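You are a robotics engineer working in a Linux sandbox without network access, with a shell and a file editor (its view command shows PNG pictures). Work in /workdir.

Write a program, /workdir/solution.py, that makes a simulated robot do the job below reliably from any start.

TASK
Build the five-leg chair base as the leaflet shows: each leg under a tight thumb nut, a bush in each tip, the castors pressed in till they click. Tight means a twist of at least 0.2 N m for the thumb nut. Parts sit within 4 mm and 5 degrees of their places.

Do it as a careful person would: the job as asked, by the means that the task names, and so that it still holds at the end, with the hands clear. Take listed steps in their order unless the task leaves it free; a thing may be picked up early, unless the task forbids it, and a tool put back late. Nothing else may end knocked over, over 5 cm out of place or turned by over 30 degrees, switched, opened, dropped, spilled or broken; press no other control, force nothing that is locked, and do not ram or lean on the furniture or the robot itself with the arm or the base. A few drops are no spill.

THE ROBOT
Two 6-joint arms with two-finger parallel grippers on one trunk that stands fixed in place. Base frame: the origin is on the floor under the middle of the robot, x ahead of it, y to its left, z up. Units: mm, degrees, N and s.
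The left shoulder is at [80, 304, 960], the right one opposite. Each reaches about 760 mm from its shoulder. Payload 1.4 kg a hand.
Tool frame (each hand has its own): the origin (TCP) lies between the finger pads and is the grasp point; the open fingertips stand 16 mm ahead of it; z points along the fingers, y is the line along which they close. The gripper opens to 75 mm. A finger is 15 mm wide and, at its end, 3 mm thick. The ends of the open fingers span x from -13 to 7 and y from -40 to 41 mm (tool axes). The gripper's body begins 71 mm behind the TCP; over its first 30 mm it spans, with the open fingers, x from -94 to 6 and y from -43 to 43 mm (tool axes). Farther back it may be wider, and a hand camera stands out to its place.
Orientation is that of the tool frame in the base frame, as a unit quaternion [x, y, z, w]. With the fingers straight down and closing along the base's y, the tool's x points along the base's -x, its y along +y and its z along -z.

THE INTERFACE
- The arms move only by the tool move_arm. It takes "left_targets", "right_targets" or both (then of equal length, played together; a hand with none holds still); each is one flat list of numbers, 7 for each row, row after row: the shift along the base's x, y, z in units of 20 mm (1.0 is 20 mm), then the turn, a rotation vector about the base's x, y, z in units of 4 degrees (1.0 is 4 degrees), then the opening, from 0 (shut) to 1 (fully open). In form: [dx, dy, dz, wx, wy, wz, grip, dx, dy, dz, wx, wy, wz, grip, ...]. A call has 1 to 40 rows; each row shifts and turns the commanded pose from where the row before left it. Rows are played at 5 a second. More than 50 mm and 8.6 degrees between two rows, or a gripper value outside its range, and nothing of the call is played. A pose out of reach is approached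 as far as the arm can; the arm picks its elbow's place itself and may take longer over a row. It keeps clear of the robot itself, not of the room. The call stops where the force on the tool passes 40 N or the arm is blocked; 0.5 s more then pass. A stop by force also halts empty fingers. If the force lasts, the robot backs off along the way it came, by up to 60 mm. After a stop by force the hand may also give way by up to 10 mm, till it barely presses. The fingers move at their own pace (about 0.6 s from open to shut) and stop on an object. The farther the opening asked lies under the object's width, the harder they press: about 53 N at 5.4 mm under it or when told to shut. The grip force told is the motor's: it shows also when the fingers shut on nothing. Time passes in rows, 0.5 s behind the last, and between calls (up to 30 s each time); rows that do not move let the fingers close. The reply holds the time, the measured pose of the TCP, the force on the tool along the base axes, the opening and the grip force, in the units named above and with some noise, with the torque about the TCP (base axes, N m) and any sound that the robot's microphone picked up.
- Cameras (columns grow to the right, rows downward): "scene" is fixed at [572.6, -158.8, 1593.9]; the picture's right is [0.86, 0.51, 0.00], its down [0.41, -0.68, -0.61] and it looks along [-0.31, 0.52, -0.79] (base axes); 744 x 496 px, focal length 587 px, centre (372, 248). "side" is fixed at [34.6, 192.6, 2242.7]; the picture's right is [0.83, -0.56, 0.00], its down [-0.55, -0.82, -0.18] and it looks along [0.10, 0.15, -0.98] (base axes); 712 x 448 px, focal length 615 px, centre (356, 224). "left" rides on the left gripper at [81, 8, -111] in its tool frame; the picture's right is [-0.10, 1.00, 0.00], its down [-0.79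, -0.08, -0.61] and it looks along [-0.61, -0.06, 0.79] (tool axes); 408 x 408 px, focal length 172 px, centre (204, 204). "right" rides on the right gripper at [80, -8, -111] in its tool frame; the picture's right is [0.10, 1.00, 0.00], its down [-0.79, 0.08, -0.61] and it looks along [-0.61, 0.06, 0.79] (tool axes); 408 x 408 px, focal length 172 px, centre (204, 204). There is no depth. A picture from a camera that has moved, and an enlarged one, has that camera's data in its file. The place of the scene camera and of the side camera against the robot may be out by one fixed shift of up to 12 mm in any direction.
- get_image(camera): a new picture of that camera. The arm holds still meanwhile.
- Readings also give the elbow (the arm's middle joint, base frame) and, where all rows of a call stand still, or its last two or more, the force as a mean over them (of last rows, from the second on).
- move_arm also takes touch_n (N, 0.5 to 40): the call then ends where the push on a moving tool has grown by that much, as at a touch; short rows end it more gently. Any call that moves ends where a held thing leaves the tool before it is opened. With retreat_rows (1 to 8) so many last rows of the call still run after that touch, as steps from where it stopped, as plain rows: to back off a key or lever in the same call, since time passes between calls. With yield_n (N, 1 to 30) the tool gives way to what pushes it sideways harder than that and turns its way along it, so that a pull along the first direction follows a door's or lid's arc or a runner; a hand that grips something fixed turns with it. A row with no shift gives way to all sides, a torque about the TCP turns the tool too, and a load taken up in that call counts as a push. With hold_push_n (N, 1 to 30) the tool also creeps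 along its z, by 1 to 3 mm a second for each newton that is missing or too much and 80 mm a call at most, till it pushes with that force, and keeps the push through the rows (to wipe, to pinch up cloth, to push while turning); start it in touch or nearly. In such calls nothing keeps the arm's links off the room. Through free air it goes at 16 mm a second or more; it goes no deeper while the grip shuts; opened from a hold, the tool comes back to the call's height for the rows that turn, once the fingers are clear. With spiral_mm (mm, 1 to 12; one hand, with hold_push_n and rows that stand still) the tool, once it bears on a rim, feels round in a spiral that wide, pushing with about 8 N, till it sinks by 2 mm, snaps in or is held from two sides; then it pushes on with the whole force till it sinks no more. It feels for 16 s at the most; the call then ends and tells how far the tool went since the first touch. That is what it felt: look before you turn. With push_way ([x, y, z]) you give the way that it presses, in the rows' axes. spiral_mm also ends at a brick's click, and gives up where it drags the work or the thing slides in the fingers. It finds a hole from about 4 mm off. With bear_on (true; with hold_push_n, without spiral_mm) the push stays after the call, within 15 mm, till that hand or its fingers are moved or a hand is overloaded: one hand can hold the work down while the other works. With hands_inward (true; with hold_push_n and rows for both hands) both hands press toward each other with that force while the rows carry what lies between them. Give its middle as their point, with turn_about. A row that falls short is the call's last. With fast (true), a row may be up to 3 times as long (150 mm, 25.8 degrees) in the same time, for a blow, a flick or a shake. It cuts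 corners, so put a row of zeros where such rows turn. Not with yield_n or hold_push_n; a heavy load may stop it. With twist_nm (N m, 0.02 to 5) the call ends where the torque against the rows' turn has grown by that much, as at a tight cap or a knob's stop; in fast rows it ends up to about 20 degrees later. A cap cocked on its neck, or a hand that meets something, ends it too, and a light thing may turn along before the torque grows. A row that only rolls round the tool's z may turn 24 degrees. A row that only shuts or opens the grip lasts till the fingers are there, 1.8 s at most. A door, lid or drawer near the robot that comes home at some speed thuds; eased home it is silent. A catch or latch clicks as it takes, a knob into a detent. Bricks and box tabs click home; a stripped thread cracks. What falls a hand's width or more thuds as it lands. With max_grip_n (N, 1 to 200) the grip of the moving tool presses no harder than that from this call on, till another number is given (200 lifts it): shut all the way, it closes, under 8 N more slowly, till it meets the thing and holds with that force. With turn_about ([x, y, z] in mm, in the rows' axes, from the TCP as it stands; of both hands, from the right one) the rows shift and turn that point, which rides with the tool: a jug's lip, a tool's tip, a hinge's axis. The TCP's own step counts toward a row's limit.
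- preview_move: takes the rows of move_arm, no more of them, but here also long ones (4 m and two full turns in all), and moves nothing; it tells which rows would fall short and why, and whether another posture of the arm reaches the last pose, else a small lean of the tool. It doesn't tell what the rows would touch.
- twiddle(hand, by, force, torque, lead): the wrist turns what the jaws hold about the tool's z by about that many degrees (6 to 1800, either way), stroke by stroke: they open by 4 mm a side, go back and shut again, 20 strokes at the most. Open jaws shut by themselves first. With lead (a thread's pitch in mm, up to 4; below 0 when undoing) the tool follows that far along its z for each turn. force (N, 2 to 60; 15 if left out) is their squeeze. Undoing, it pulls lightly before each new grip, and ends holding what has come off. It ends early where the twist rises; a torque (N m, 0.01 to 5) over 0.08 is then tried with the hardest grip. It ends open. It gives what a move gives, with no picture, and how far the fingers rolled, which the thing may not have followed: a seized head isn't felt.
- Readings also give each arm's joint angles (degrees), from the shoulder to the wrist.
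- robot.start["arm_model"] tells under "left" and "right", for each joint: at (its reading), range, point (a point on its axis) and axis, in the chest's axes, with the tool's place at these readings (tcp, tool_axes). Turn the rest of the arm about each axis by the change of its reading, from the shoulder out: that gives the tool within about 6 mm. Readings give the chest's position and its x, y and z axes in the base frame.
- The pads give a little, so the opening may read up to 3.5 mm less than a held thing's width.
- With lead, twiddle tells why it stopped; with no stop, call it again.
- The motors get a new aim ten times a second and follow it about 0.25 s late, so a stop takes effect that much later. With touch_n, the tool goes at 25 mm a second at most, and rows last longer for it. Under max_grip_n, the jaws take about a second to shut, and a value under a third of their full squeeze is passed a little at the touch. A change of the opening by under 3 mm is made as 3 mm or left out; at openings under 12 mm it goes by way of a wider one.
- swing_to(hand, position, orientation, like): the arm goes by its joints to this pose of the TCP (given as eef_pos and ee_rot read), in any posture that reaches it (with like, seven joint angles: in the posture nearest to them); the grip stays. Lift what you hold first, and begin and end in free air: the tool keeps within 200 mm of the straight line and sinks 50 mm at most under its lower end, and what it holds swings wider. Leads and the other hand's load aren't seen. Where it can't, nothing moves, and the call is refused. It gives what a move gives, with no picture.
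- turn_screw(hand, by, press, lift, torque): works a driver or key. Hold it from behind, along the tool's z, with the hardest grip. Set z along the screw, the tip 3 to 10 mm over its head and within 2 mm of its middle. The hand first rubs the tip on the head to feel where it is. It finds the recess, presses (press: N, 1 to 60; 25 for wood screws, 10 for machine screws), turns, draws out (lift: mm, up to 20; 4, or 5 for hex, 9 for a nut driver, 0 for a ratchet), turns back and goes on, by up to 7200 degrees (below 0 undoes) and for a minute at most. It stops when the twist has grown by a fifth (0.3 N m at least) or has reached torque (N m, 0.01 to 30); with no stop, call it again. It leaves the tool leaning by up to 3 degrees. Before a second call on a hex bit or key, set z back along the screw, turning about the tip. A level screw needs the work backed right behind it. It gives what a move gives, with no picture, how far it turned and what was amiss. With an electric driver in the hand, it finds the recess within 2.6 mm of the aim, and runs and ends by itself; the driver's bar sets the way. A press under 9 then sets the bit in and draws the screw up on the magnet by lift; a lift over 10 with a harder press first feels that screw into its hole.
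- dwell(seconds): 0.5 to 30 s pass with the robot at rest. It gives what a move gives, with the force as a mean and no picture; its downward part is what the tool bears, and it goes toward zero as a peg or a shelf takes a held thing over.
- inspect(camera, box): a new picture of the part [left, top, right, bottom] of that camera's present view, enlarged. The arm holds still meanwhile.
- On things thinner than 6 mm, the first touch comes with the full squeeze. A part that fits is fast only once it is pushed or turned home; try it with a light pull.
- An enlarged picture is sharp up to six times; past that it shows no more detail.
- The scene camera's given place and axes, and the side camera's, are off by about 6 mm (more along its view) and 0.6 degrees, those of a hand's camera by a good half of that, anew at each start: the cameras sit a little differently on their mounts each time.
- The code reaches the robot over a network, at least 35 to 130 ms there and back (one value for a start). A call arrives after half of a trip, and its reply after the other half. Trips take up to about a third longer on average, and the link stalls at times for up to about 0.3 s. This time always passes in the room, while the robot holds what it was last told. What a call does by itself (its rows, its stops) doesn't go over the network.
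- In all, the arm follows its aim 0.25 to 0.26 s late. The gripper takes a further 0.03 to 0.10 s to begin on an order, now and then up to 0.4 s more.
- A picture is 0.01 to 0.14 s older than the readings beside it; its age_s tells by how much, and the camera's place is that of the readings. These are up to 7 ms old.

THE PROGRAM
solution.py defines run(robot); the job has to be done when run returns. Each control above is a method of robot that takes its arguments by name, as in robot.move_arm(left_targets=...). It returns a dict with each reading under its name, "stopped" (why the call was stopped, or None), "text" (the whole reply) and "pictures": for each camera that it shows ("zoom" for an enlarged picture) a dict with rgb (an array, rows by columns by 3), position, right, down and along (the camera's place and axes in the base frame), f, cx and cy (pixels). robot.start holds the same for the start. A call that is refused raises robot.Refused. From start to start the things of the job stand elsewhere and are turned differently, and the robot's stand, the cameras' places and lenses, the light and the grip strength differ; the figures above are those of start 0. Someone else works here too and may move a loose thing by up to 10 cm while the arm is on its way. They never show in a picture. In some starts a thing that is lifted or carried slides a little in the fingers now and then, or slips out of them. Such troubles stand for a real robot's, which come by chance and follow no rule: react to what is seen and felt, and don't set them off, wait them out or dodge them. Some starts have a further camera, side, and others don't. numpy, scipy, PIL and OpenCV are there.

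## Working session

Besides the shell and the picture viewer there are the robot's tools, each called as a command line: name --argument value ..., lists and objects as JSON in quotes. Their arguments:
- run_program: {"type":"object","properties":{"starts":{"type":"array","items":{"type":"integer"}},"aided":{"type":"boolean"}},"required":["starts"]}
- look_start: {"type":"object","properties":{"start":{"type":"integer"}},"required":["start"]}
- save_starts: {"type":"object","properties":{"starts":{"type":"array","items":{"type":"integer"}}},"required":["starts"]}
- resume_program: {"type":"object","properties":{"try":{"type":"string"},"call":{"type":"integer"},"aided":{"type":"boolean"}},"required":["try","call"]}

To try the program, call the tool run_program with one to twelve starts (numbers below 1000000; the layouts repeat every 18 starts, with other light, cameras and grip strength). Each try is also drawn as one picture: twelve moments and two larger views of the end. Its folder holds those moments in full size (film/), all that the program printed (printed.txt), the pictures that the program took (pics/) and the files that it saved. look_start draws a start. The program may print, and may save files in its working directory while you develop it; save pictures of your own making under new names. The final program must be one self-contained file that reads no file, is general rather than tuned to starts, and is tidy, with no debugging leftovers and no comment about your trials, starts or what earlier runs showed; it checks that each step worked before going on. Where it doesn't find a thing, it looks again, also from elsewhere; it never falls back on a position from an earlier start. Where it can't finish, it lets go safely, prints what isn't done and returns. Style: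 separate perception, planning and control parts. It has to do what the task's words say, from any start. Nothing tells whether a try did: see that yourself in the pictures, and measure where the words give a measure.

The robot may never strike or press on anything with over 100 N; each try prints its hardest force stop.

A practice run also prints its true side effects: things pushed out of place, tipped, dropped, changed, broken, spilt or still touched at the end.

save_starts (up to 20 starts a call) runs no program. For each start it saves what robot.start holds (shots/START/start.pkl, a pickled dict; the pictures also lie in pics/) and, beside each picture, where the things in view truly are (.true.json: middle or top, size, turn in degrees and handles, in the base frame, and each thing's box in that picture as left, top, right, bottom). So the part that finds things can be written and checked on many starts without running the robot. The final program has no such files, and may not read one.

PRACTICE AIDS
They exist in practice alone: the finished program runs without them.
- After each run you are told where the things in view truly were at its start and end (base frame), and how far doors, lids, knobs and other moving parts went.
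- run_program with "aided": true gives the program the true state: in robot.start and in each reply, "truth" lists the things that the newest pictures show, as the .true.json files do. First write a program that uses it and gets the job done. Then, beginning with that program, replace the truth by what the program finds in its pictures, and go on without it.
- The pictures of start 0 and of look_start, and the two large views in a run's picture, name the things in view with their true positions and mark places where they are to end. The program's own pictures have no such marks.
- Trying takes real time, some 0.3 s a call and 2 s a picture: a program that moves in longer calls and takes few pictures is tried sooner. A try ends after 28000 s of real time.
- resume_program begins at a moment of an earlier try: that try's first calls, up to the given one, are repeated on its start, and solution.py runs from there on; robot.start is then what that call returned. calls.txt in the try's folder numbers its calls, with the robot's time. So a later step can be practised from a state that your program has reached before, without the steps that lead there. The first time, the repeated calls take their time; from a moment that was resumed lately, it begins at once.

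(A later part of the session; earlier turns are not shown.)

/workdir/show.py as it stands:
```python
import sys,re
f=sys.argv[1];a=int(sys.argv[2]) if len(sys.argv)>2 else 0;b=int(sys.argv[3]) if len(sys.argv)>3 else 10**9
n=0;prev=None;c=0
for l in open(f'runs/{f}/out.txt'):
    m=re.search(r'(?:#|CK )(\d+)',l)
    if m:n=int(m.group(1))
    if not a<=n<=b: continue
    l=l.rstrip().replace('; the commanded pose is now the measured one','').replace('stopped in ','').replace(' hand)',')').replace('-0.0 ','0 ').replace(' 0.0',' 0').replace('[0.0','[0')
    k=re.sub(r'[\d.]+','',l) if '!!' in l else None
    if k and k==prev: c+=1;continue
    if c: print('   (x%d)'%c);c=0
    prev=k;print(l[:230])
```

run_program --starts '[36,37,39,40,42,49,51,52]' --aided true

```text
start 36: the program ran to its end; ended at 1183 s after 717 calls; force stops 0; side effects: none; picture: runs/034_start36/film.png
truly, at the start (base frame, mm): base hub middle [241.0, 523.0, 779.0], turned -45.0 degrees; base leg middle [-105.0, 664.0, 760.0], turned -45.0 degrees; castor bush middle [343.0, 187.0, 760.0], turned -45.0 degrees; base leg middle [-74.0, 743.0, 760.0], turned -40.0 degrees; castor bush middle [467.0, 316.0, 760.0], turned -121.0 degrees; base leg middle [-15.0, 755.0, 760.0], turned -45.0 degrees; castor bush middle [441.0, 258.0, 760.0], turned -156.0 degrees; base leg middle [30.0, 800.0, 760.0], turned -45.0 degrees; castor bush middle [555.0, 477.0, 760.0], turned 115.0 degrees; base leg middle [76.0, 845.0, 760.0], turned -45.0 degrees; castor bush middle [462.0, 378.0, 760.0], turned 104.0 degrees; thumb nut middle [301.0, 230.0, 757.0], turned -45.0 degrees; braked castor middle [383.0, 83.0, 773.0], turned 125.0 degrees; thumb nut middle [354.0,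 283.0, 757.0], turned -45.0 degrees; braked castor middle [457.0, 202.0, 788.0], turned 45.0 degrees; thumb nut middle [408.0, 337.0, 757.0], turned -45.0 degrees
truly, at the end (base frame, mm): base hub middle [184.0, 629.0, 779.0], turned -44.0 degrees; base leg middle [-106.0, 665.0, 760.0], turned -45.0 degrees; castor bush middle [343.0, 188.0, 760.0], turned -45.0 degrees; base leg middle [-74.0, 743.0, 760.0], turned -40.0 degrees; castor bush middle [467.0, 316.0, 760.0], turned -121.0 degrees; base leg middle [-47.0, 782.0, 760.0], turned -47.0 degrees; castor bush middle [440.0, 259.0, 760.0], turned -156.0 degrees; base leg middle [208.0, 757.0, 786.0], turned 83.0 degrees; castor bush middle [216.0, 825.0, 792.0], turned 144.0 degrees; base leg middle [110.0, 552.0, 786.0], turned -134.0 degrees; castor bush middle [63.0, 503.0, 792.0], turned -98.0 degrees; thumb nut middle [300.0, 230.0, 757.0], turned -45.0 degrees; braked castor middle [218.0, 839.0, 818.0], turned 82.0 degrees; thumb nut middle [354.0, 284.0, 757.0], turned -45.0 degrees; braked castor middle [457.0, 202.0, 788.0], turned 45.0 degrees; thumb nut middle [408.0, 338.0, 757.0], turned -45.0 degrees
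not done: 3 of the 5 places lack their leg
not done: 3 of the 5 places lack their nut
not done: 3 of the 5 places lack their bush
not done: 3 of the 5 places lack their castor

start 37: the program ran to its end; ended at 1756 s after 1001 calls; force stops 0; side effects: star bush on the floor; picture: runs/034_start37/film.png
truly, at the start (base frame, mm): base hub middle [490.0, 200.0, 779.0], turned -90.0 degrees; base leg middle [345.0, 544.0, 760.0], turned -90.0 degrees; castor bush middle [294.0, -105.0, 760.0], turned -20.0 degrees; base leg middle [405.0, 527.0, 760.0], turned 91.0 degrees; castor bush middle [468.0, -72.0, 760.0], turned -31.0 degrees; base leg middle [473.0, 544.0, 760.0], turned -90.0 degrees; castor bush middle [357.0, -100.0, 760.0], turned -84.0 degrees; base leg middle [537.0, 544.0, 760.0], turned -90.0 degrees; castor bush middle [710.0, -40.0, 750.0], turned -120.0 degrees; base leg middle [601.0, 544.0, 760.0], turned -90.0 degrees; castor bush middle [633.0, -75.0, 760.0], turned -15.0 degrees; thumb nut middle [325.0, -50.0, 757.0], turned -90.0 degrees; braked castor middle [337.0, -162.0, 783.0], turned -85.0 degrees; thumb nut middle [413.0, -45.0, 757.0], turned -100.0 degrees; braked castor middle [416.0, -180.0, 788.0], turned 0.0 degrees; thumb nut middle [488.0, -131.0, 757.0], turned -124.0 degrees
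truly, at the end (base frame, mm): base hub middle [446.0, 239.0, 779.0], turned -88.0 degrees; base leg middle [345.0, 544.0, 760.0], turned -90.0 degrees; castor bush middle [294.0, -105.0, 760.0], turned -20.0 degrees; base leg middle [405.0, 527.0, 760.0], turned 91.0 degrees; castor bush middle [468.0, -72.0, 760.0], turned -31.0 degrees; base leg middle [340.0, 235.0, 786.0], turned -178.0 degrees; castor bush middle [357.0, -100.0, 760.0], turned -84.0 degrees; base leg middle [558.0, 173.0, 786.0], turned -34.0 degrees; castor bush middle [615.0, 134.0, 792.0], turned -121.0 degrees; base leg middle [601.0, 544.0, 760.0], turned -90.0 degrees; castor bush middle [228.0, -124.0, 11.0], turned 55.0 degrees; thumb nut middle [325.0, -50.0, 757.0], turned -90.0 degrees; braked castor middle [337.0, -162.0, 783.0], turned -85.0 degrees; thumb nut middle [413.0, -45.0, 757.0], turned -100.0 degrees; braked castor middle [416.0, -180.0, 788.0], turned 0.0 degrees; thumb nut middle [488.0, -131.0, 757.0], turned -124.0 degrees
trouble: the leg does not show in the fingers
trouble: the castor does not click
trouble: the castor does not click
trouble: the bush is not where it was
trouble: the bush is not where it was
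trouble: the bush is not where it was
trouble: the fingers missed the bush
capped
not done: 3 of the 5 places lack their leg
not done: 3 of the 5 places lack their nut
not done: 4 of the 5 places lack their bush
not done: 5 of the 5 places lack their castor

start 39: the program ran to its end; ended at 1607 s after 992 calls; force stops 1, the hardest at 40 N; side effects: none; picture: runs/034_start39/film.png
truly, at the start (base frame, mm): base hub middle [490.0, 200.0, 779.0], turned -90.0 degrees; base leg middle [345.0, 544.0, 760.0], turned -90.0 degrees; castor bush middle [325.0, -110.0, 760.0], turned -90.0 degrees; base leg middle [409.0, 544.0, 760.0], turned -90.0 degrees; castor bush middle [401.0, -110.0, 760.0], turned -90.0 degrees; base leg middle [473.0, 544.0, 760.0], turned -90.0 degrees; castor bush middle [465.0, -94.0, 760.0], turned 167.0 degrees; base leg middle [537.0, 544.0, 760.0], turned -90.0 degrees; castor bush middle [672.0, -89.0, 760.0], turned 146.0 degrees; base leg middle [601.0, 544.0, 760.0], turned -90.0 degrees; castor bush middle [756.0, -71.0, 751.0], turned -50.0 degrees; thumb nut middle [345.0, -52.0, 757.0], turned 162.0 degrees; braked castor middle [364.0, -258.0, 765.0], turned 160.0 degrees; thumb nut middle [403.0, -30.0, 757.0], turned 166.0 degrees; braked castor middle [416.0, -180.0, 788.0], turned 0.0 degrees; thumb nut middle [477.0, -50.0, 757.0], turned -90.0 degrees
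truly, at the end (base frame, mm): base hub middle [453.0, 217.0, 779.0], turned -91.0 degrees; base leg middle [345.0, 545.0, 760.0], turned -90.0 degrees; castor bush middle [325.0, -110.0, 760.0], turned -90.0 degrees; base leg middle [409.0, 545.0, 760.0], turned -90.0 degrees; castor bush middle [278.0, 220.0, 792.0], turned 143.0 degrees; base leg middle [473.0, 545.0, 760.0], turned -90.0 degrees; castor bush middle [617.0, 104.0, 792.0], turned -158.0 degrees; base leg middle [561.0, 145.0, 786.0], turned -36.0 degrees; castor bush middle [672.0, -89.0, 760.0], turned 146.0 degrees; base leg middle [347.0, 219.0, 786.0], turned 179.0 degrees; castor bush middle [756.0, -71.0, 751.0], turned -50.0 degrees; thumb nut middle [407.0, 217.0, 805.0], turned -153.0 degrees; braked castor middle [364.0, -258.0, 765.0], turned 161.0 degrees; thumb nut middle [512.0, 182.0, 805.0], turned 176.0 degrees; braked castor middle [415.0, -180.0, 788.0], turned -1.0 degrees; thumb nut middle [477.0, -50.0, 757.0], turned -90.0 degrees
trouble: the nut slipped out of the fingers
trouble: the castor does not click
trouble: the castor does not click
trouble: the castor does not click
trouble: the castor does not click
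trouble: the castor does not click
trouble: the castor does not click
capped
not done: 3 of the 5 places lack their leg
not done: 3 of the 5 places lack their nut
not done: 3 of the 5 places lack their bush
not done: 5 of the 5 places lack their castor

start 40: the program ran to its end; ended at 1042 s after 579 calls; force stops 0; side effects: none; picture: runs/034_start40/film.png
truly, at the start (base frame, mm): base hub middle [490.0, 200.0, 779.0], turned -90.0 degrees; base leg middle [345.0, 544.0, 760.0], turned -90.0 degrees; castor bush middle [325.0, -110.0, 760.0], turned -90.0 degrees; base leg middle [409.0, 544.0, 760.0], turned -90.0 degrees; castor bush middle [374.0, -96.0, 760.0], turned 12.0 degrees; base leg middle [473.0, 544.0, 760.0], turned -90.0 degrees; castor bush middle [483.0, -130.0, 760.0], turned -59.0 degrees; base leg middle [537.0, 544.0, 760.0], turned -90.0 degrees; castor bush middle [548.0, -25.0, 760.0], turned 98.0 degrees; base leg middle [601.0, 544.0, 760.0], turned -90.0 degrees; castor bush middle [636.0, -29.0, 760.0], turned 71.0 degrees; thumb nut middle [325.0, -50.0, 757.0], turned -90.0 degrees; braked castor middle [340.0, -180.0, 788.0], turned 0.0 degrees; thumb nut middle [379.0, -38.0, 757.0], turned 83.0 degrees; braked castor middle [447.0, -213.0, 777.0], turned 40.0 degrees; thumb nut middle [477.0, -50.0, 757.0], turned -90.0 degrees
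truly, at the end (base frame, mm): base hub middle [460.0, 207.0, 779.0], turned -89.0 degrees; base leg middle [345.0, 544.0, 760.0], turned -90.0 degrees; castor bush middle [325.0, -110.0, 760.0], turned -90.0 degrees; base leg middle [409.0, 544.0, 760.0], turned -90.0 degrees; castor bush middle [374.0, -96.0, 760.0], turned 12.0 degrees; base leg middle [571.0, 139.0, 786.0], turned -34.0 degrees; castor bush middle [483.0, -130.0, 760.0], turned -59.0 degrees; base leg middle [354.0, 206.0, 786.0], turned -179.0 degrees; castor bush middle [548.0, -25.0, 760.0], turned 98.0 degrees; base leg middle [594.0, 546.0, 760.0], turned -87.0 degrees; castor bush middle [323.0, 116.0, 760.0], turned 99.0 degrees; thumb nut middle [325.0, -50.0, 757.0], turned -90.0 degrees; braked castor middle [340.0, -180.0, 788.0], turned 0.0 degrees; thumb nut middle [379.0, -38.0, 757.0], turned 83.0 degrees; braked castor middle [444.0, -215.0, 773.0], turned 45.0 degrees; thumb nut middle [477.0, -50.0, 757.0], turned -90.0 degrees
trouble: the leg is not where it was
trouble: the nut is not where it was
trouble: the nut did not follow the fingers
trouble: the nut did not follow the fingers
trouble: the nut did not follow the fingers
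trouble: the castor does not show in the fingers
trouble: the nut did not follow the fingers
capped
not done: 3 of the 5 places lack their leg
not done: 4 of the 5 places lack their nut
not done: 5 of the 5 places lack their bush
not done: 5 of the 5 places lack their castor

start 42: the program ran to its end; ended at 1940 s after 1233 calls; force stops 1, the hardest at 49 N; side effects: none; picture: runs/034_start42/film.png
truly, at the start (base frame, mm): base hub middle [490.0, 250.0, 779.0], turned -90.0 degrees; base leg middle [345.0, 594.0, 760.0], turned -90.0 degrees; castor bush middle [325.0, -60.0, 760.0], turned -90.0 degrees; base leg middle [409.0, 594.0, 760.0], turned -90.0 degrees; castor bush middle [660.0, -149.0, 760.0], turned 172.0 degrees; base leg middle [473.0, 594.0, 760.0], turned -90.0 degrees; castor bush middle [429.0, -74.0, 760.0], turned 45.0 degrees; base leg middle [537.0, 594.0, 760.0], turned -90.0 degrees; castor bush middle [553.0, -60.0, 760.0], turned -90.0 degrees; base leg middle [601.0, 594.0, 760.0], turned -90.0 degrees; castor bush middle [511.0, -72.0, 760.0], turned -23.0 degrees; thumb nut middle [325.0, 0.0, 757.0], turned -90.0 degrees; braked castor middle [296.0, -175.0, 773.0], turned 5.0 degrees; thumb nut middle [411.0, 16.0, 757.0], turned -17.0 degrees; braked castor middle [416.0, -130.0, 788.0], turned 0.0 degrees; thumb nut middle [462.0, 4.0, 757.0], turned 40.0 degrees
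truly, at the end (base frame, mm): base hub middle [454.0, 255.0, 779.0], turned -90.0 degrees; base leg middle [345.0, 594.0, 760.0], turned -90.0 degrees; castor bush middle [325.0, -60.0, 760.0], turned -90.0 degrees; base leg middle [409.0, 594.0, 760.0], turned -90.0 degrees; castor bush middle [660.0, -149.0, 760.0], turned 172.0 degrees; base leg middle [473.0, 594.0, 760.0], turned -90.0 degrees; castor bush middle [429.0, -74.0, 760.0], turned 45.0 degrees; base leg middle [347.0, 255.0, 786.0], turned -180.0 degrees; castor bush middle [617.0, 143.0, 792.0], turned -46.0 degrees; base leg middle [562.0, 185.0, 786.0], turned -37.0 degrees; castor bush middle [278.0, 255.0, 792.0], turned 131.0 degrees; thumb nut middle [324.0, -4.0, 763.0], turned -137.0 degrees; braked castor middle [296.0, -174.0, 773.0], turned 5.0 degrees; thumb nut middle [411.0, 16.0, 757.0], turned -17.0 degrees; braked castor middle [416.0, -130.0, 788.0], turned -1.0 degrees; thumb nut middle [514.0, 221.0, 805.0], turned 61.0 degrees
trouble: the nut slipped out of the fingers
trouble: the right arm was stopped in row 40 (right hand): the force on the tool passed its limit at 49 N (the readings are from after the stop); the commanded pose is now the measured one
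trouble: the castor has slid in the fingers
trouble: the castor does not click
trouble: the castor does not click
trouble: the hand met something on its way down
trouble: the castor has slid in the fingers
capped
not done: 3 of the 5 places lack their leg
not done: 3 of the 5 places lack their nut
not done: 3 of the 5 places lack their bush
not done: 4 of the 5 places lack their castor

start 49: the program ran to its end; ended at 1667 s after 924 calls; force stops 0; side effects: star bush is still touched; picture: runs/034_start49/film.png
truly, at the start (base frame, mm): base hub middle [490.0, 200.0, 779.0], turned -90.0 degrees; base leg middle [345.0, 544.0, 760.0], turned -90.0 degrees; castor bush middle [325.0, -110.0, 760.0], turned -90.0 degrees; base leg middle [409.0, 544.0, 760.0], turned -90.0 degrees; castor bush middle [434.0, -86.0, 760.0], turned 12.0 degrees; base leg middle [473.0, 544.0, 760.0], turned -90.0 degrees; castor bush middle [477.0, -110.0, 760.0], turned -90.0 degrees; base leg middle [537.0, 544.0, 760.0], turned -90.0 degrees; castor bush middle [714.0, -100.0, 750.0], turned 102.0 degrees; base leg middle [601.0, 544.0, 760.0], turned -90.0 degrees; castor bush middle [656.0, -73.0, 760.0], turned -178.0 degrees; thumb nut middle [305.0, -58.0, 757.0], turned 47.0 degrees; braked castor middle [327.0, -318.0, 762.0], turned -102.0 degrees; thumb nut middle [384.0, -39.0, 757.0], turned -130.0 degrees; braked castor middle [403.0, -158.0, 783.0], turned -106.0 degrees; thumb nut middle [505.0, -31.0, 757.0], turned 71.0 degrees
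truly, at the end (base frame, mm): base hub middle [430.0, 246.0, 779.0], turned -92.0 degrees; base leg middle [345.0, 545.0, 760.0], turned -90.0 degrees; castor bush middle [325.0, -110.0, 760.0], turned -90.0 degrees; base leg middle [409.0, 544.0, 760.0], turned -90.0 degrees; castor bush middle [434.0, -86.0, 760.0], turned 12.0 degrees; base leg middle [537.0, 173.0, 786.0], turned -38.0 degrees; castor bush middle [477.0, -110.0, 760.0], turned -90.0 degrees; base leg middle [536.0, 544.0, 760.0], turned -91.0 degrees; castor bush middle [-40.0, 125.0, 151.0], turned 142.0 degrees; base leg middle [324.0, 250.0, 786.0], turned 178.0 degrees; castor bush middle [255.0, 252.0, 792.0], turned -44.0 degrees; thumb nut middle [305.0, -58.0, 757.0], turned 47.0 degrees; braked castor middle [327.0, -318.0, 762.0], turned -102.0 degrees; thumb nut middle [385.0, -35.0, 757.0], turned -136.0 degrees; braked castor middle [403.0, -157.0, 783.0], turned -106.0 degrees; thumb nut middle [505.0, -31.0, 757.0], turned 71.0 degrees
trouble: the leg does not show in the fingers
trouble: the hand met something on its way down
trouble: the bush does not show in the fingers
trouble: the bush did not follow the fingers
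trouble: the fingers missed the bush
trouble: the bush is not where it was
trouble: the bush is not where it was
capped
not done: 3 of the 5 places lack their leg
not done: 3 of the 5 places lack their nut
not done: 4 of the 5 places lack their bush
not done: 5 of the 5 places lack their castor

start 51: the program ran to its end; ended at 1720 s after 996 calls; force stops 0; side effects: none; picture: runs/034_start51/film.png
truly, at the start (base frame, mm): base hub middle [490.0, 200.0, 779.0], turned -90.0 degrees; base leg middle [343.0, 550.0, 760.0], turned -85.0 degrees; castor bush middle [325.0, -110.0, 760.0], turned -90.0 degrees; base leg middle [409.0, 544.0, 760.0], turned -90.0 degrees; castor bush middle [371.0, -80.0, 760.0], turned 41.0 degrees; base leg middle [473.0, 544.0, 760.0], turned -90.0 degrees; castor bush middle [443.0, -126.0, 760.0], turned 145.0 degrees; base leg middle [537.0, 544.0, 760.0], turned -90.0 degrees; castor bush middle [588.0, -135.0, 760.0], turned -61.0 degrees; base leg middle [601.0, 544.0, 760.0], turned -90.0 degrees; castor bush middle [511.0, -117.0, 760.0], turned 95.0 degrees; thumb nut middle [325.0, -50.0, 757.0], turned -90.0 degrees; braked castor middle [404.0, -403.0, 762.0], turned 28.0 degrees; thumb nut middle [429.0, -51.0, 757.0], turned -73.0 degrees; braked castor middle [416.0, -180.0, 788.0], turned 0.0 degrees; thumb nut middle [477.0, -50.0, 757.0], turned -90.0 degrees
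truly, at the end (base frame, mm): base hub middle [433.0, 255.0, 779.0], turned -90.0 degrees; base leg middle [343.0, 551.0, 760.0], turned -85.0 degrees; castor bush middle [325.0, -110.0, 760.0], turned -90.0 degrees; base leg middle [409.0, 544.0, 760.0], turned -90.0 degrees; castor bush middle [371.0, -80.0, 760.0], turned 41.0 degrees; base leg middle [473.0, 544.0, 760.0], turned -90.0 degrees; castor bush middle [599.0, 146.0, 792.0], turned -153.0 degrees; base leg middle [543.0, 185.0, 786.0], turned -35.0 degrees; castor bush middle [579.0, -140.0, 760.0], turned -60.0 degrees; base leg middle [327.0, 255.0, 786.0], turned 180.0 degrees; castor bush middle [258.0, 254.0, 792.0], turned -113.0 degrees; thumb nut middle [325.0, -50.0, 757.0], turned -90.0 degrees; braked castor middle [404.0, -403.0, 762.0], turned 28.0 degrees; thumb nut middle [429.0, -51.0, 757.0], turned -73.0 degrees; braked castor middle [415.0, -180.0, 788.0], turned 0.0 degrees; thumb nut middle [477.0, -50.0, 757.0], turned -90.0 degrees
trouble: the nut did not follow the fingers
trouble: the nut did not follow the fingers
trouble: the nut did not follow the fingers
trouble: the bush is not where it was
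trouble: the hand met something on its way down
trouble: the hub is not where it was
trouble: the leg does not show under the castor
capped
not done: 3 of the 5 places lack their leg
not done: 3 of the 5 places lack their nut
not done: 3 of the 5 places lack their bush
not done: 5 of the 5 places lack their castor

start 52: the program ran to its end; ended at 2322 s after 1573 calls; force stops 0; side effects: none; picture: runs/034_start52/film.png
truly, at the start (base frame, mm): base hub middle [540.0, 150.0, 779.0], turned -90.0 degrees; base leg middle [395.0, 494.0, 760.0], turned -90.0 degrees; castor bush middle [375.0, -160.0, 760.0], turned -90.0 degrees; base leg middle [468.0, 473.0, 760.0], turned 95.0 degrees; castor bush middle [429.0, -142.0, 760.0], turned 43.0 degrees; base leg middle [523.0, 494.0, 760.0], turned -90.0 degrees; castor bush middle [530.0, -186.0, 760.0], turned 94.0 degrees; base leg middle [587.0, 494.0, 760.0], turned -90.0 degrees; castor bush middle [694.0, -83.0, 760.0], turned 91.0 degrees; base leg middle [651.0, 494.0, 760.0], turned -90.0 degrees; castor bush middle [653.0, -129.0, 760.0], turned 178.0 degrees; thumb nut middle [375.0, -100.0, 757.0], turned -90.0 degrees; braked castor middle [499.0, -370.0, 762.0], turned -131.0 degrees; thumb nut middle [437.0, -80.0, 757.0], turned 22.0 degrees; braked castor middle [466.0, -230.0, 788.0], turned 0.0 degrees; thumb nut middle [517.0, -95.0, 757.0], turned -58.0 degrees
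truly, at the end (base frame, mm): base hub middle [435.0, 204.0, 779.0], turned -93.0 degrees; base leg middle [395.0, 475.0, 760.0], turned -150.0 degrees; castor bush middle [375.0, -160.0, 760.0], turned -90.0 degrees; base leg middle [487.0, 351.0, 760.0], turned -91.0 degrees; castor bush middle [429.0, -142.0, 760.0], turned 43.0 degrees; base leg middle [523.0, 494.0, 760.0], turned -90.0 degrees; castor bush middle [530.0, -186.0, 760.0], turned 94.0 degrees; base leg middle [539.0, 128.0, 786.0], turned -39.0 degrees; castor bush middle [593.0, 84.0, 792.0], turned 110.0 degrees; base leg middle [330.0, 210.0, 786.0], turned 177.0 degrees; castor bush middle [261.0, 214.0, 792.0], turned 161.0 degrees; thumb nut middle [375.0, -100.0, 757.0], turned -90.0 degrees; braked castor middle [499.0, -370.0, 762.0], turned -131.0 degrees; thumb nut middle [437.0, -80.0, 757.0], turned 22.0 degrees; braked castor middle [466.0, -231.0, 788.0], turned -1.0 degrees; thumb nut middle [517.0, -95.0, 757.0], turned -58.0 degrees
trouble: the leg does not find its way in
trouble: the leg does not sink into its channel
trouble: the leg does not sink into its channel
trouble: the leg has slid in the fingers
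trouble: the castor has slid in the fingers
capped
not done: 3 of the 5 places lack their leg
not done: 3 of the 5 places lack their nut
not done: 3 of the 5 places lack their bush
not done: 5 of the 5 places lack their castor
```

```bash
cd /workdir; python show.py 034_start36 | cut -c1-200
```

```text
survey #102 8 missing [0, 0, 0, 0] weak ['nut [565 372 747] t0 63/0.68', 'castor [565 315 791] t2 104/0.68']
CK 102 t165 cpu61
  lower #109 [-0.7 0.4 0.5 -0.6 0 0.4]
hub [-54.0 102.0 0] [-55.3 105.8 0 0 0 1.1] 2,-0/245,804 15,-1/244,804 15,-3/242,805 15,-3/239,805 12,-4/235,805 15,-4/232,805 14,-4/229,806 13,-4/225,806 15,-4/222,806 14,-4/219,806 16,-4/216,806 15,
CK 136 t236 cpu62
MOVE Pick leg [ 32 808 747] t0 90/0.79 c6 l t20 J5+15 J6+40 el56 op43
  recheck #139 True 0.87 [-0.2 -0.1 0 0 0 -0.2]
  lower #146 [1.7 -0.5 -2.0 -0.6 -0.1 -0.1]
  grasp w24.7/24.8 [-2.0 0 -1.8 0 -0.5 -0.0]
  held #150 0.89 [0.3 -0.4 0 0.1 -0.1 -0.6]
  dest None [465. 534. 736.] t0 l t19 J5-17 J6-101 el73
  held #154 0.93 [0.1 0.2 -0.3 0 0.1 -0.0]
  lower #157 [1.7 -0.8 0.1 0.4 0.2 -0.3]
  recheck #162 True 0.89 [-0.4 1.6 0 0 0 0.1]
CK 162 t277 cpu63
MOVE Pick leg [466 535 748] t0 90/0.89 c0 l t0 J5+3 J6+78 el72 op43
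  recheck #165 True 0.86 [-0.6 1.3 0 0 0 -0.2]
  lower #167 [-0.9 -0.3 -0.5 -0.2 0.4 -0.1]
  grasp w24.4/24.8 [-0.1 0 -0.1 0 -0.1 0]
  held #172 0.88 [0.6 -0.1 -0.7 -0.1 0 0.1]
  dest 1 [210. 762. 762.] t0 l t0 J5+2 J6+12 el63
  held #176 0.97 [0.2 0.1 -0.3 -0.1 0.4 -0.0]
  held #180 0.96 [0.5 0.2 -1.2 0.1 0 0.1]
  held #185 0.92 [0 0 -0.3 0.1 -0.1 -0.1]
  peck #187 h19.1 [-0.6 -0.4 -0.3 0.2 0.1] Fz-1
  sink #193 h3.8 [-0.9 1.1 0.4 0.1 1.3] Fz9
  occupant #199 leg 1 0.87 home [0 0.5 0.5 -0.4 0.3 1.2]
CK 199 t324 cpu66
MOVE Pick leg [ 78 852 747] t0 113/0.78 c10 l t30 J5+24 J6+45 el47 op43
  recheck #202 True 0.92 [-0.4 0.5 0 0 0 -0.4]
  lower #206 [0.1 0.1 -0.3 0 0.1 0.3]
  grasp w24.7/24.8 [0.2 0 0.3 0 0.2 -0.0]
  held #211 0.95 [-1.1 0.3 -0.5 0.1 -0.1 0.4]
  dest 3 [110. 560. 762.] t0 l t30 J5-15 J6-29 el145
  held #215 0.91 [0.1 0 -0.3 0 0.1 0]
  held #219 0.94 [0 0 -0.1 0 0 -0.0]
  held #227 0.89 [0 -0.1 0.1 0 0 0]
  held #233 0.93 [0 0 0 0 0 0]
  peck #237 h23.5 [1.0 -0.9 -0.1 0.5 -0.2] Fz2
  sink #241 h6.9 [0.3 -0.6 0.2 0.4 -0.1] Fz15
  occupant #246 leg 3 0.82 home [0.3 0.2 0.8 0 0 0.1]
CK 246 t373 cpu69
MOVE Pick nut [565 372 747] t0 63/0.68 c1 l t0 J5+2 J6+95 el52 op44
  recheck #249 True 0.76 [-0.8 -1.6 2.2 0.2 3.2 -3.0]
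  lower #258 [0.7 0 -0.4 0.7 -0.4 -0.4]
  grasp w25.2/26.2 [0.5 0 -0.1 0 0.6 0]
  held #262 0.86 [0.4 0 1.4 -0.4 1.7 -0.3]
  dest 3 [154. 604. 784.] t0 l t2 J5+4 J6+88 el120
  held #265 0.82 [0.1 0 -0.1 0.2 0.3 -0.0]
  held #268 0.84 [0.3 0 -0.4 0.2 0.2 -0.0]
  peck #271 h11.8 [-0.8 0.4 0 0.2 0] Fz6
  held #274 0.85 [0.2 0 -0.3 0.2 0.3 -0.0]
  peck #276 h11.5 [-2.1 0.6 0 0 0.2] Fz6
  held #279 0.86 [0.2 0 -0.2 0.1 0.3 -0.0]
  held #284 0.81 [0.3 0 -0.3 0.1 0.1 -0.0]
  held #288 0.84 [0 0 0 0 -0.1 -0.0]
  peck #291 h8.2 [-0.2 0 0.2 0.5 -0.3] Fz4
  strokes 0.13 0.10 09 08 07 07 08 09 06 0.14 0.12 0.21
  tighten -0.01/28 0.22/28 0.34/26 0.43/23 0.49/20 0.58/16
  occupant #350 nut 3 0.86 home [0.1 0.2 0.5 -0.2 -0.2 -0.0]
CK 350 t608 cpu73
MOVE Pick nut [609 464 739] t13 58/0.71 c19 l t27 J5+16 J6+33 el54 op44
  recheck #353 True 0.62 [1.5 0.8 0 0 0 -5.3]
  lower #358 [0.1 -0.9 -0.6 0.2 0.4 0.4]
  grasp w25.5/26.2 [-1.7 0 -1.0 0 -0.2 0]
  held #362 0.56 [2.1 -0.2 -0.3 0.6 1.3 0.1]
  dest None [388. 492. 736.] t0 l t41 J5+3 J6+2 el142
  held #365 0.64 [0.1 0 -0.2 0 -0.1 0]
  lower #371 [-1.3 -0.4 -1.1 0 0.3 0.4]
  recheck #376 True 0.79 [-1.1 1.4 0 0 0 0]
CK 376 t643 cpu75
MOVE Pick nut [386 493 746] t0 74/0.79 c0 l t0 J5+2 J6-24 el93 op44
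  recheck #379 True 0.86 [-1.0 -1.5 0 0 0 0]
  lower #383 [-0.4 -1.7 -1.0 0 0.3 0.1]
  grasp w25.5/26.2 [0 0 -1.3 0 -0.2 -0.0]
  held #387 0.81 [-0.5 -0.1 -0.1 0 0.5 0]
  dest 1 [203. 700. 784.] t0 l t0 J5+2 J6+98 el90
  held #390 0.93 [0.1 0 0 0 0.5 0]
  held #393 0.87 [0.3 0 -0.4 0 0 0]
  held #399 0.84 [0.1 0 -0.1 0 0.1 0]
  peck #402 h7.1 [-0.6 -0.3 -0.3 -0.1 -0.2] Fz3
  strokes 0.12 0.11 0.10 0.10 07 09 08 09 0.13 0.10 08 0.30
  tighten 06/30 0.32/29 0.39/28 0.44/25 0.56/22
  occupant #460 nut 1 0.86 home [0 0.1 -0.6 0 -0.1 -0.0]
CK 460 t858 cpu78
MOVE Pick bush [460 383 755] t0 85/0.75 c0 l t0 J5+2 J6+6 el79 op42
  recheck #463 True 0.82 [0 -0.2 0 0 0 0]
  lower #466 [-0.9 -0.3 -1.2 0.1 0.5 0.4]
  grasp w22.6/24.1 [-1.6 0 -1.7 0 -0.6 -0.0]
  held #470 0.80 [1.1 -0.1 0.1 0.1 0.1 0.4]
  dest 3 [ 64. 509. 768.] t0 l t0 J5+2 J6+68 el144
  held #473 0.74 [0 0 0.4 0 0.9 -0.0]
  held #476 0.75 [0 0 0 0 0 0]
  held #483 0.80 [0 0.1 0 -0.1 0 -0.0]
  peck #486 h7.6 [-0.1 -0.7 -0.1 -0.5 0.5] Fz4
  sink #487 h7.2 [0.2 -1.0 -0.2 -0.4 0.3] Fz13
  occupant #492 bush 3 0.89 home [-0.3 -1.6 1.8 0.8 -0.2 -0.0]
CK 492 t897 cpu81
MOVE Pick bush [555 481 755] t0 79/0.78 c2 l t20 J5+0 J6-3 el66 op42
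  recheck #495 True 0.83 [0.4 -0.4 0 0 0 0]
  lower #502 [-1.6 0.3 -2.6 -0.4 0.8 0.2]
  grasp w22.6/24.1 [-3.2 0 -2.5 0 -1.0 0]
  held #506 0.83 [0.7 0.1 0 -0.1 0.4 0.1]
  dest None [421. 424. 736.] t0 l t19 J5+1 J6-1 el116
  held #509 0.80 [-0.2 0 0.4 -0.1 0 0]
  lower #512 [-0.3 1.3 -0.2 -0.3 0.3 0.5]
  recheck #517 True 0.83 [0 -1.2 0 0 0 0]
CK 517 t931 cpu83
MOVE Pick bush [421 424 755] t0 94/0.83 c2 l t20 J5+1 J6-1 el116 op42
  recheck #520 True 0.85 [0.6 -0.1 0 0 0 0]
  lower #522 [-0.8 2.0 0.6 -0.1 0.3 0.2]
  grasp w22.4/24.1 [0 0 1.2 0 -0.3 0]
  held #526 0.82 [-0.4 0 -0.3 -0.1 0 0]
  dest 1 [221. 829. 768.] t0 l t20 J5+0 J6-3 el49
  held #529 0.83 [0.1 0.1 -0.1 -0.2 0.1 0.1]
  held #532 0.88 [0.4 0.1 -0.6 0 0.2 0]
  held #539 0.89 [0 0 -0.1 -0.1 0 0]
  held #543 0.85 [-0.1 0 0.1 0 0 0]
  peck #549 h7.0 [-0.4 0 -0.1 0.3 -0.0] Fz3
  sink #550 h6.8 [-1.2 0.4 0.1 0.2 0] Fz8
  occupant #555 bush 1 0.81 home [-0.2 -0.2 1.1 -0.1 -0.1 0]
CK 555 t970 cpu86
MOVE Pick castor [667 375 763] t36 119/0.69 c23 l t20 J5+1 J6+102 el44 op67
  recheck #559 True 0.74 [0.5 -0.7 0.5 -0.5 -0.1 -0.6]
  lower #568 [3.3 0.2 -8.3 -0.4 -0.1 -0.3]
  grasp w48.6/48.6 [-3.5 0 -6.0 0 -1.3 -0.0]
  held #572 0.88 [7.2 -0.4 -6.4 -1.3 -1.6 0.9]
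  dest 3 [ 62. 509. 790.] t0 l t43 J5+19 J6-17 el109
  held #576 0.93 [0.3 0.5 0.3 -0.2 1.2 -0.5]
  held #580 0.91 [-0.4 -0.1 -0.7 0.1 -1.3 0.1]
  held #590 0.89 [0 0.1 0.1 -0.1 0 -0.1]
  held #602 0.86 [-0.3 -0.2 -0.4 0.2 -0.9 0.2]
  peck #605 h5.2 [1.5 0.7 1.1 -0.6 -0.1] Fz1
  sink #607 h2.2 [0.2 -1.6 -0.5 0.2 -0.5] Fz8
  !! move_arm #613 None ['heard: snap']
  press [2.1 1.6 -4.1] 5/832.4 9/831.3 15/830.4 17/829.5 20/827.7 24/827.0
  occupant #618 castor 3 0.93 home [0.1 0.2 1.7 0.6 -0.6 0.2]
CK 618 t1053 cpu91
MOVE Pick castor [364  81 757] t102 106/0.72 c39 l t62 J5+63 J6+96 el107 op68
  recheck #621 True 0.53 [-13.2 39.1 3.5 -9.6 -13.5 64.3]
  grasp w68.4/50.0 replan
CK 621 t1063 cpu95
MOVE Pick castor [375  91 758] t99 106/0.53 c53 l t9 J5+9 J6+49 el86 op68
  recheck #624 True 0.61 [10.5 -40.8 0.1 8.1 13.8 -64.5]
  grasp w68.4/50.0 replan
CK 624 t1072 cpu99
MOVE Pick castor [361  80 761] t101 106/0.61 c39 l t61 J5+62 J6+96 el107 op68
  recheck #627 True 0.76 [8.3 8.6 0.8 -0.3 -1.2 2.4]
  grasp w68.4/50.0 replan
CK 627 t1079 cpu102
MOVE Pick castor [370  87 761] t101 116/0.76 c39 l t62 J5+62 J6+98 el106 op68
  recheck #630 True 0.76 [1.4 -0.4 0.1 -0.2 -0.1 1.3]
  lower #637 [0.4 0 -0.4 -0.7 0.8 0.4]
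  grasp w48.9/50.0 [-0.6 0 -0.3 0 -1.0 0]
  held #641 0.82 [-1.3 0 1.4 -0.2 0.1 0.2]
  dest None [225. 280. 760.] t15 l t43 J5+8 J6-27 el103
  held #644 0.86 [0.7 -0.1 -0.5 0.3 0.4 -0.1]
  lower #646 [-0.1 -1.1 -0.3 0.1 -0.7 -0.8]
  recheck #651 True 0.88 [-7.8 2.6 -3.4 -21.0 25.8 -11.2]
CK 651 t1113 cpu107
MOVE Pick castor [246 301 764] t48 184/0.88 c9 l t18 J5-6 J6+24 el131 op67
  recheck #654 True 0.85 [0.1 0.3 0 0.6 -0.2 0.1]
  lower #660 [-1.4 -0.2 -1.1 0.1 0.4 -0.3]
  grasp w48.4/48.6 [-1.3 0 -1.4 0 -0.4 0]
  held #664 0.92 [0.6 -0.1 -0.4 0.1 -0.2 -0.1]
  dest 1 [218. 833. 790.] t0 l t29 J5+7 J6+10 el63
  held #668 0.95 [-0.1 0 -0.2 0.1 0.3 -0.1]
  held #672 0.93 [0 0 0 0 -0.1 -0.1]
  held #676 0.92 [0.1 0 -0.1 0 0.2 0]
  held #683 0.92 [-0.1 0 0.1 0 -0.1 -0.0]
  peck #688 h12.3 [-0.6 -0.8 -1.2 0.2 0] Fz0
  sink #690 h-0.6 [-0.1 0.1 0.1 -0.3 0.1] Fz5
  !! move_arm #695 None ['heard: snap']
  press [-2.3 -4.9 -7.4] 6/847.5 10/844.9 10/842.9 12/842.4 17/841.3
  occupant #700 castor 1 0.94 home [0.2 0.1 1.1 0 -0.2 -0.4]
  occupant #703 castor 1 0.85 home [-0.6 1.5 1.4 -0.7 -0.6 -0.6]
  occupant #706 castor 3 0.86 home [0.1 -0.6 1.5 0.4 -0.7 0.1]
PRINT #707 not done: 3 of the 5 places lack their leg
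PRINT #707 not done: 3 of the 5 places lack their nut
PRINT #707 not done: 3 of the 5 places lack their bush
PRINT #707 not done: 3 of the 5 places lack their castor
END t1182 cpu113
```

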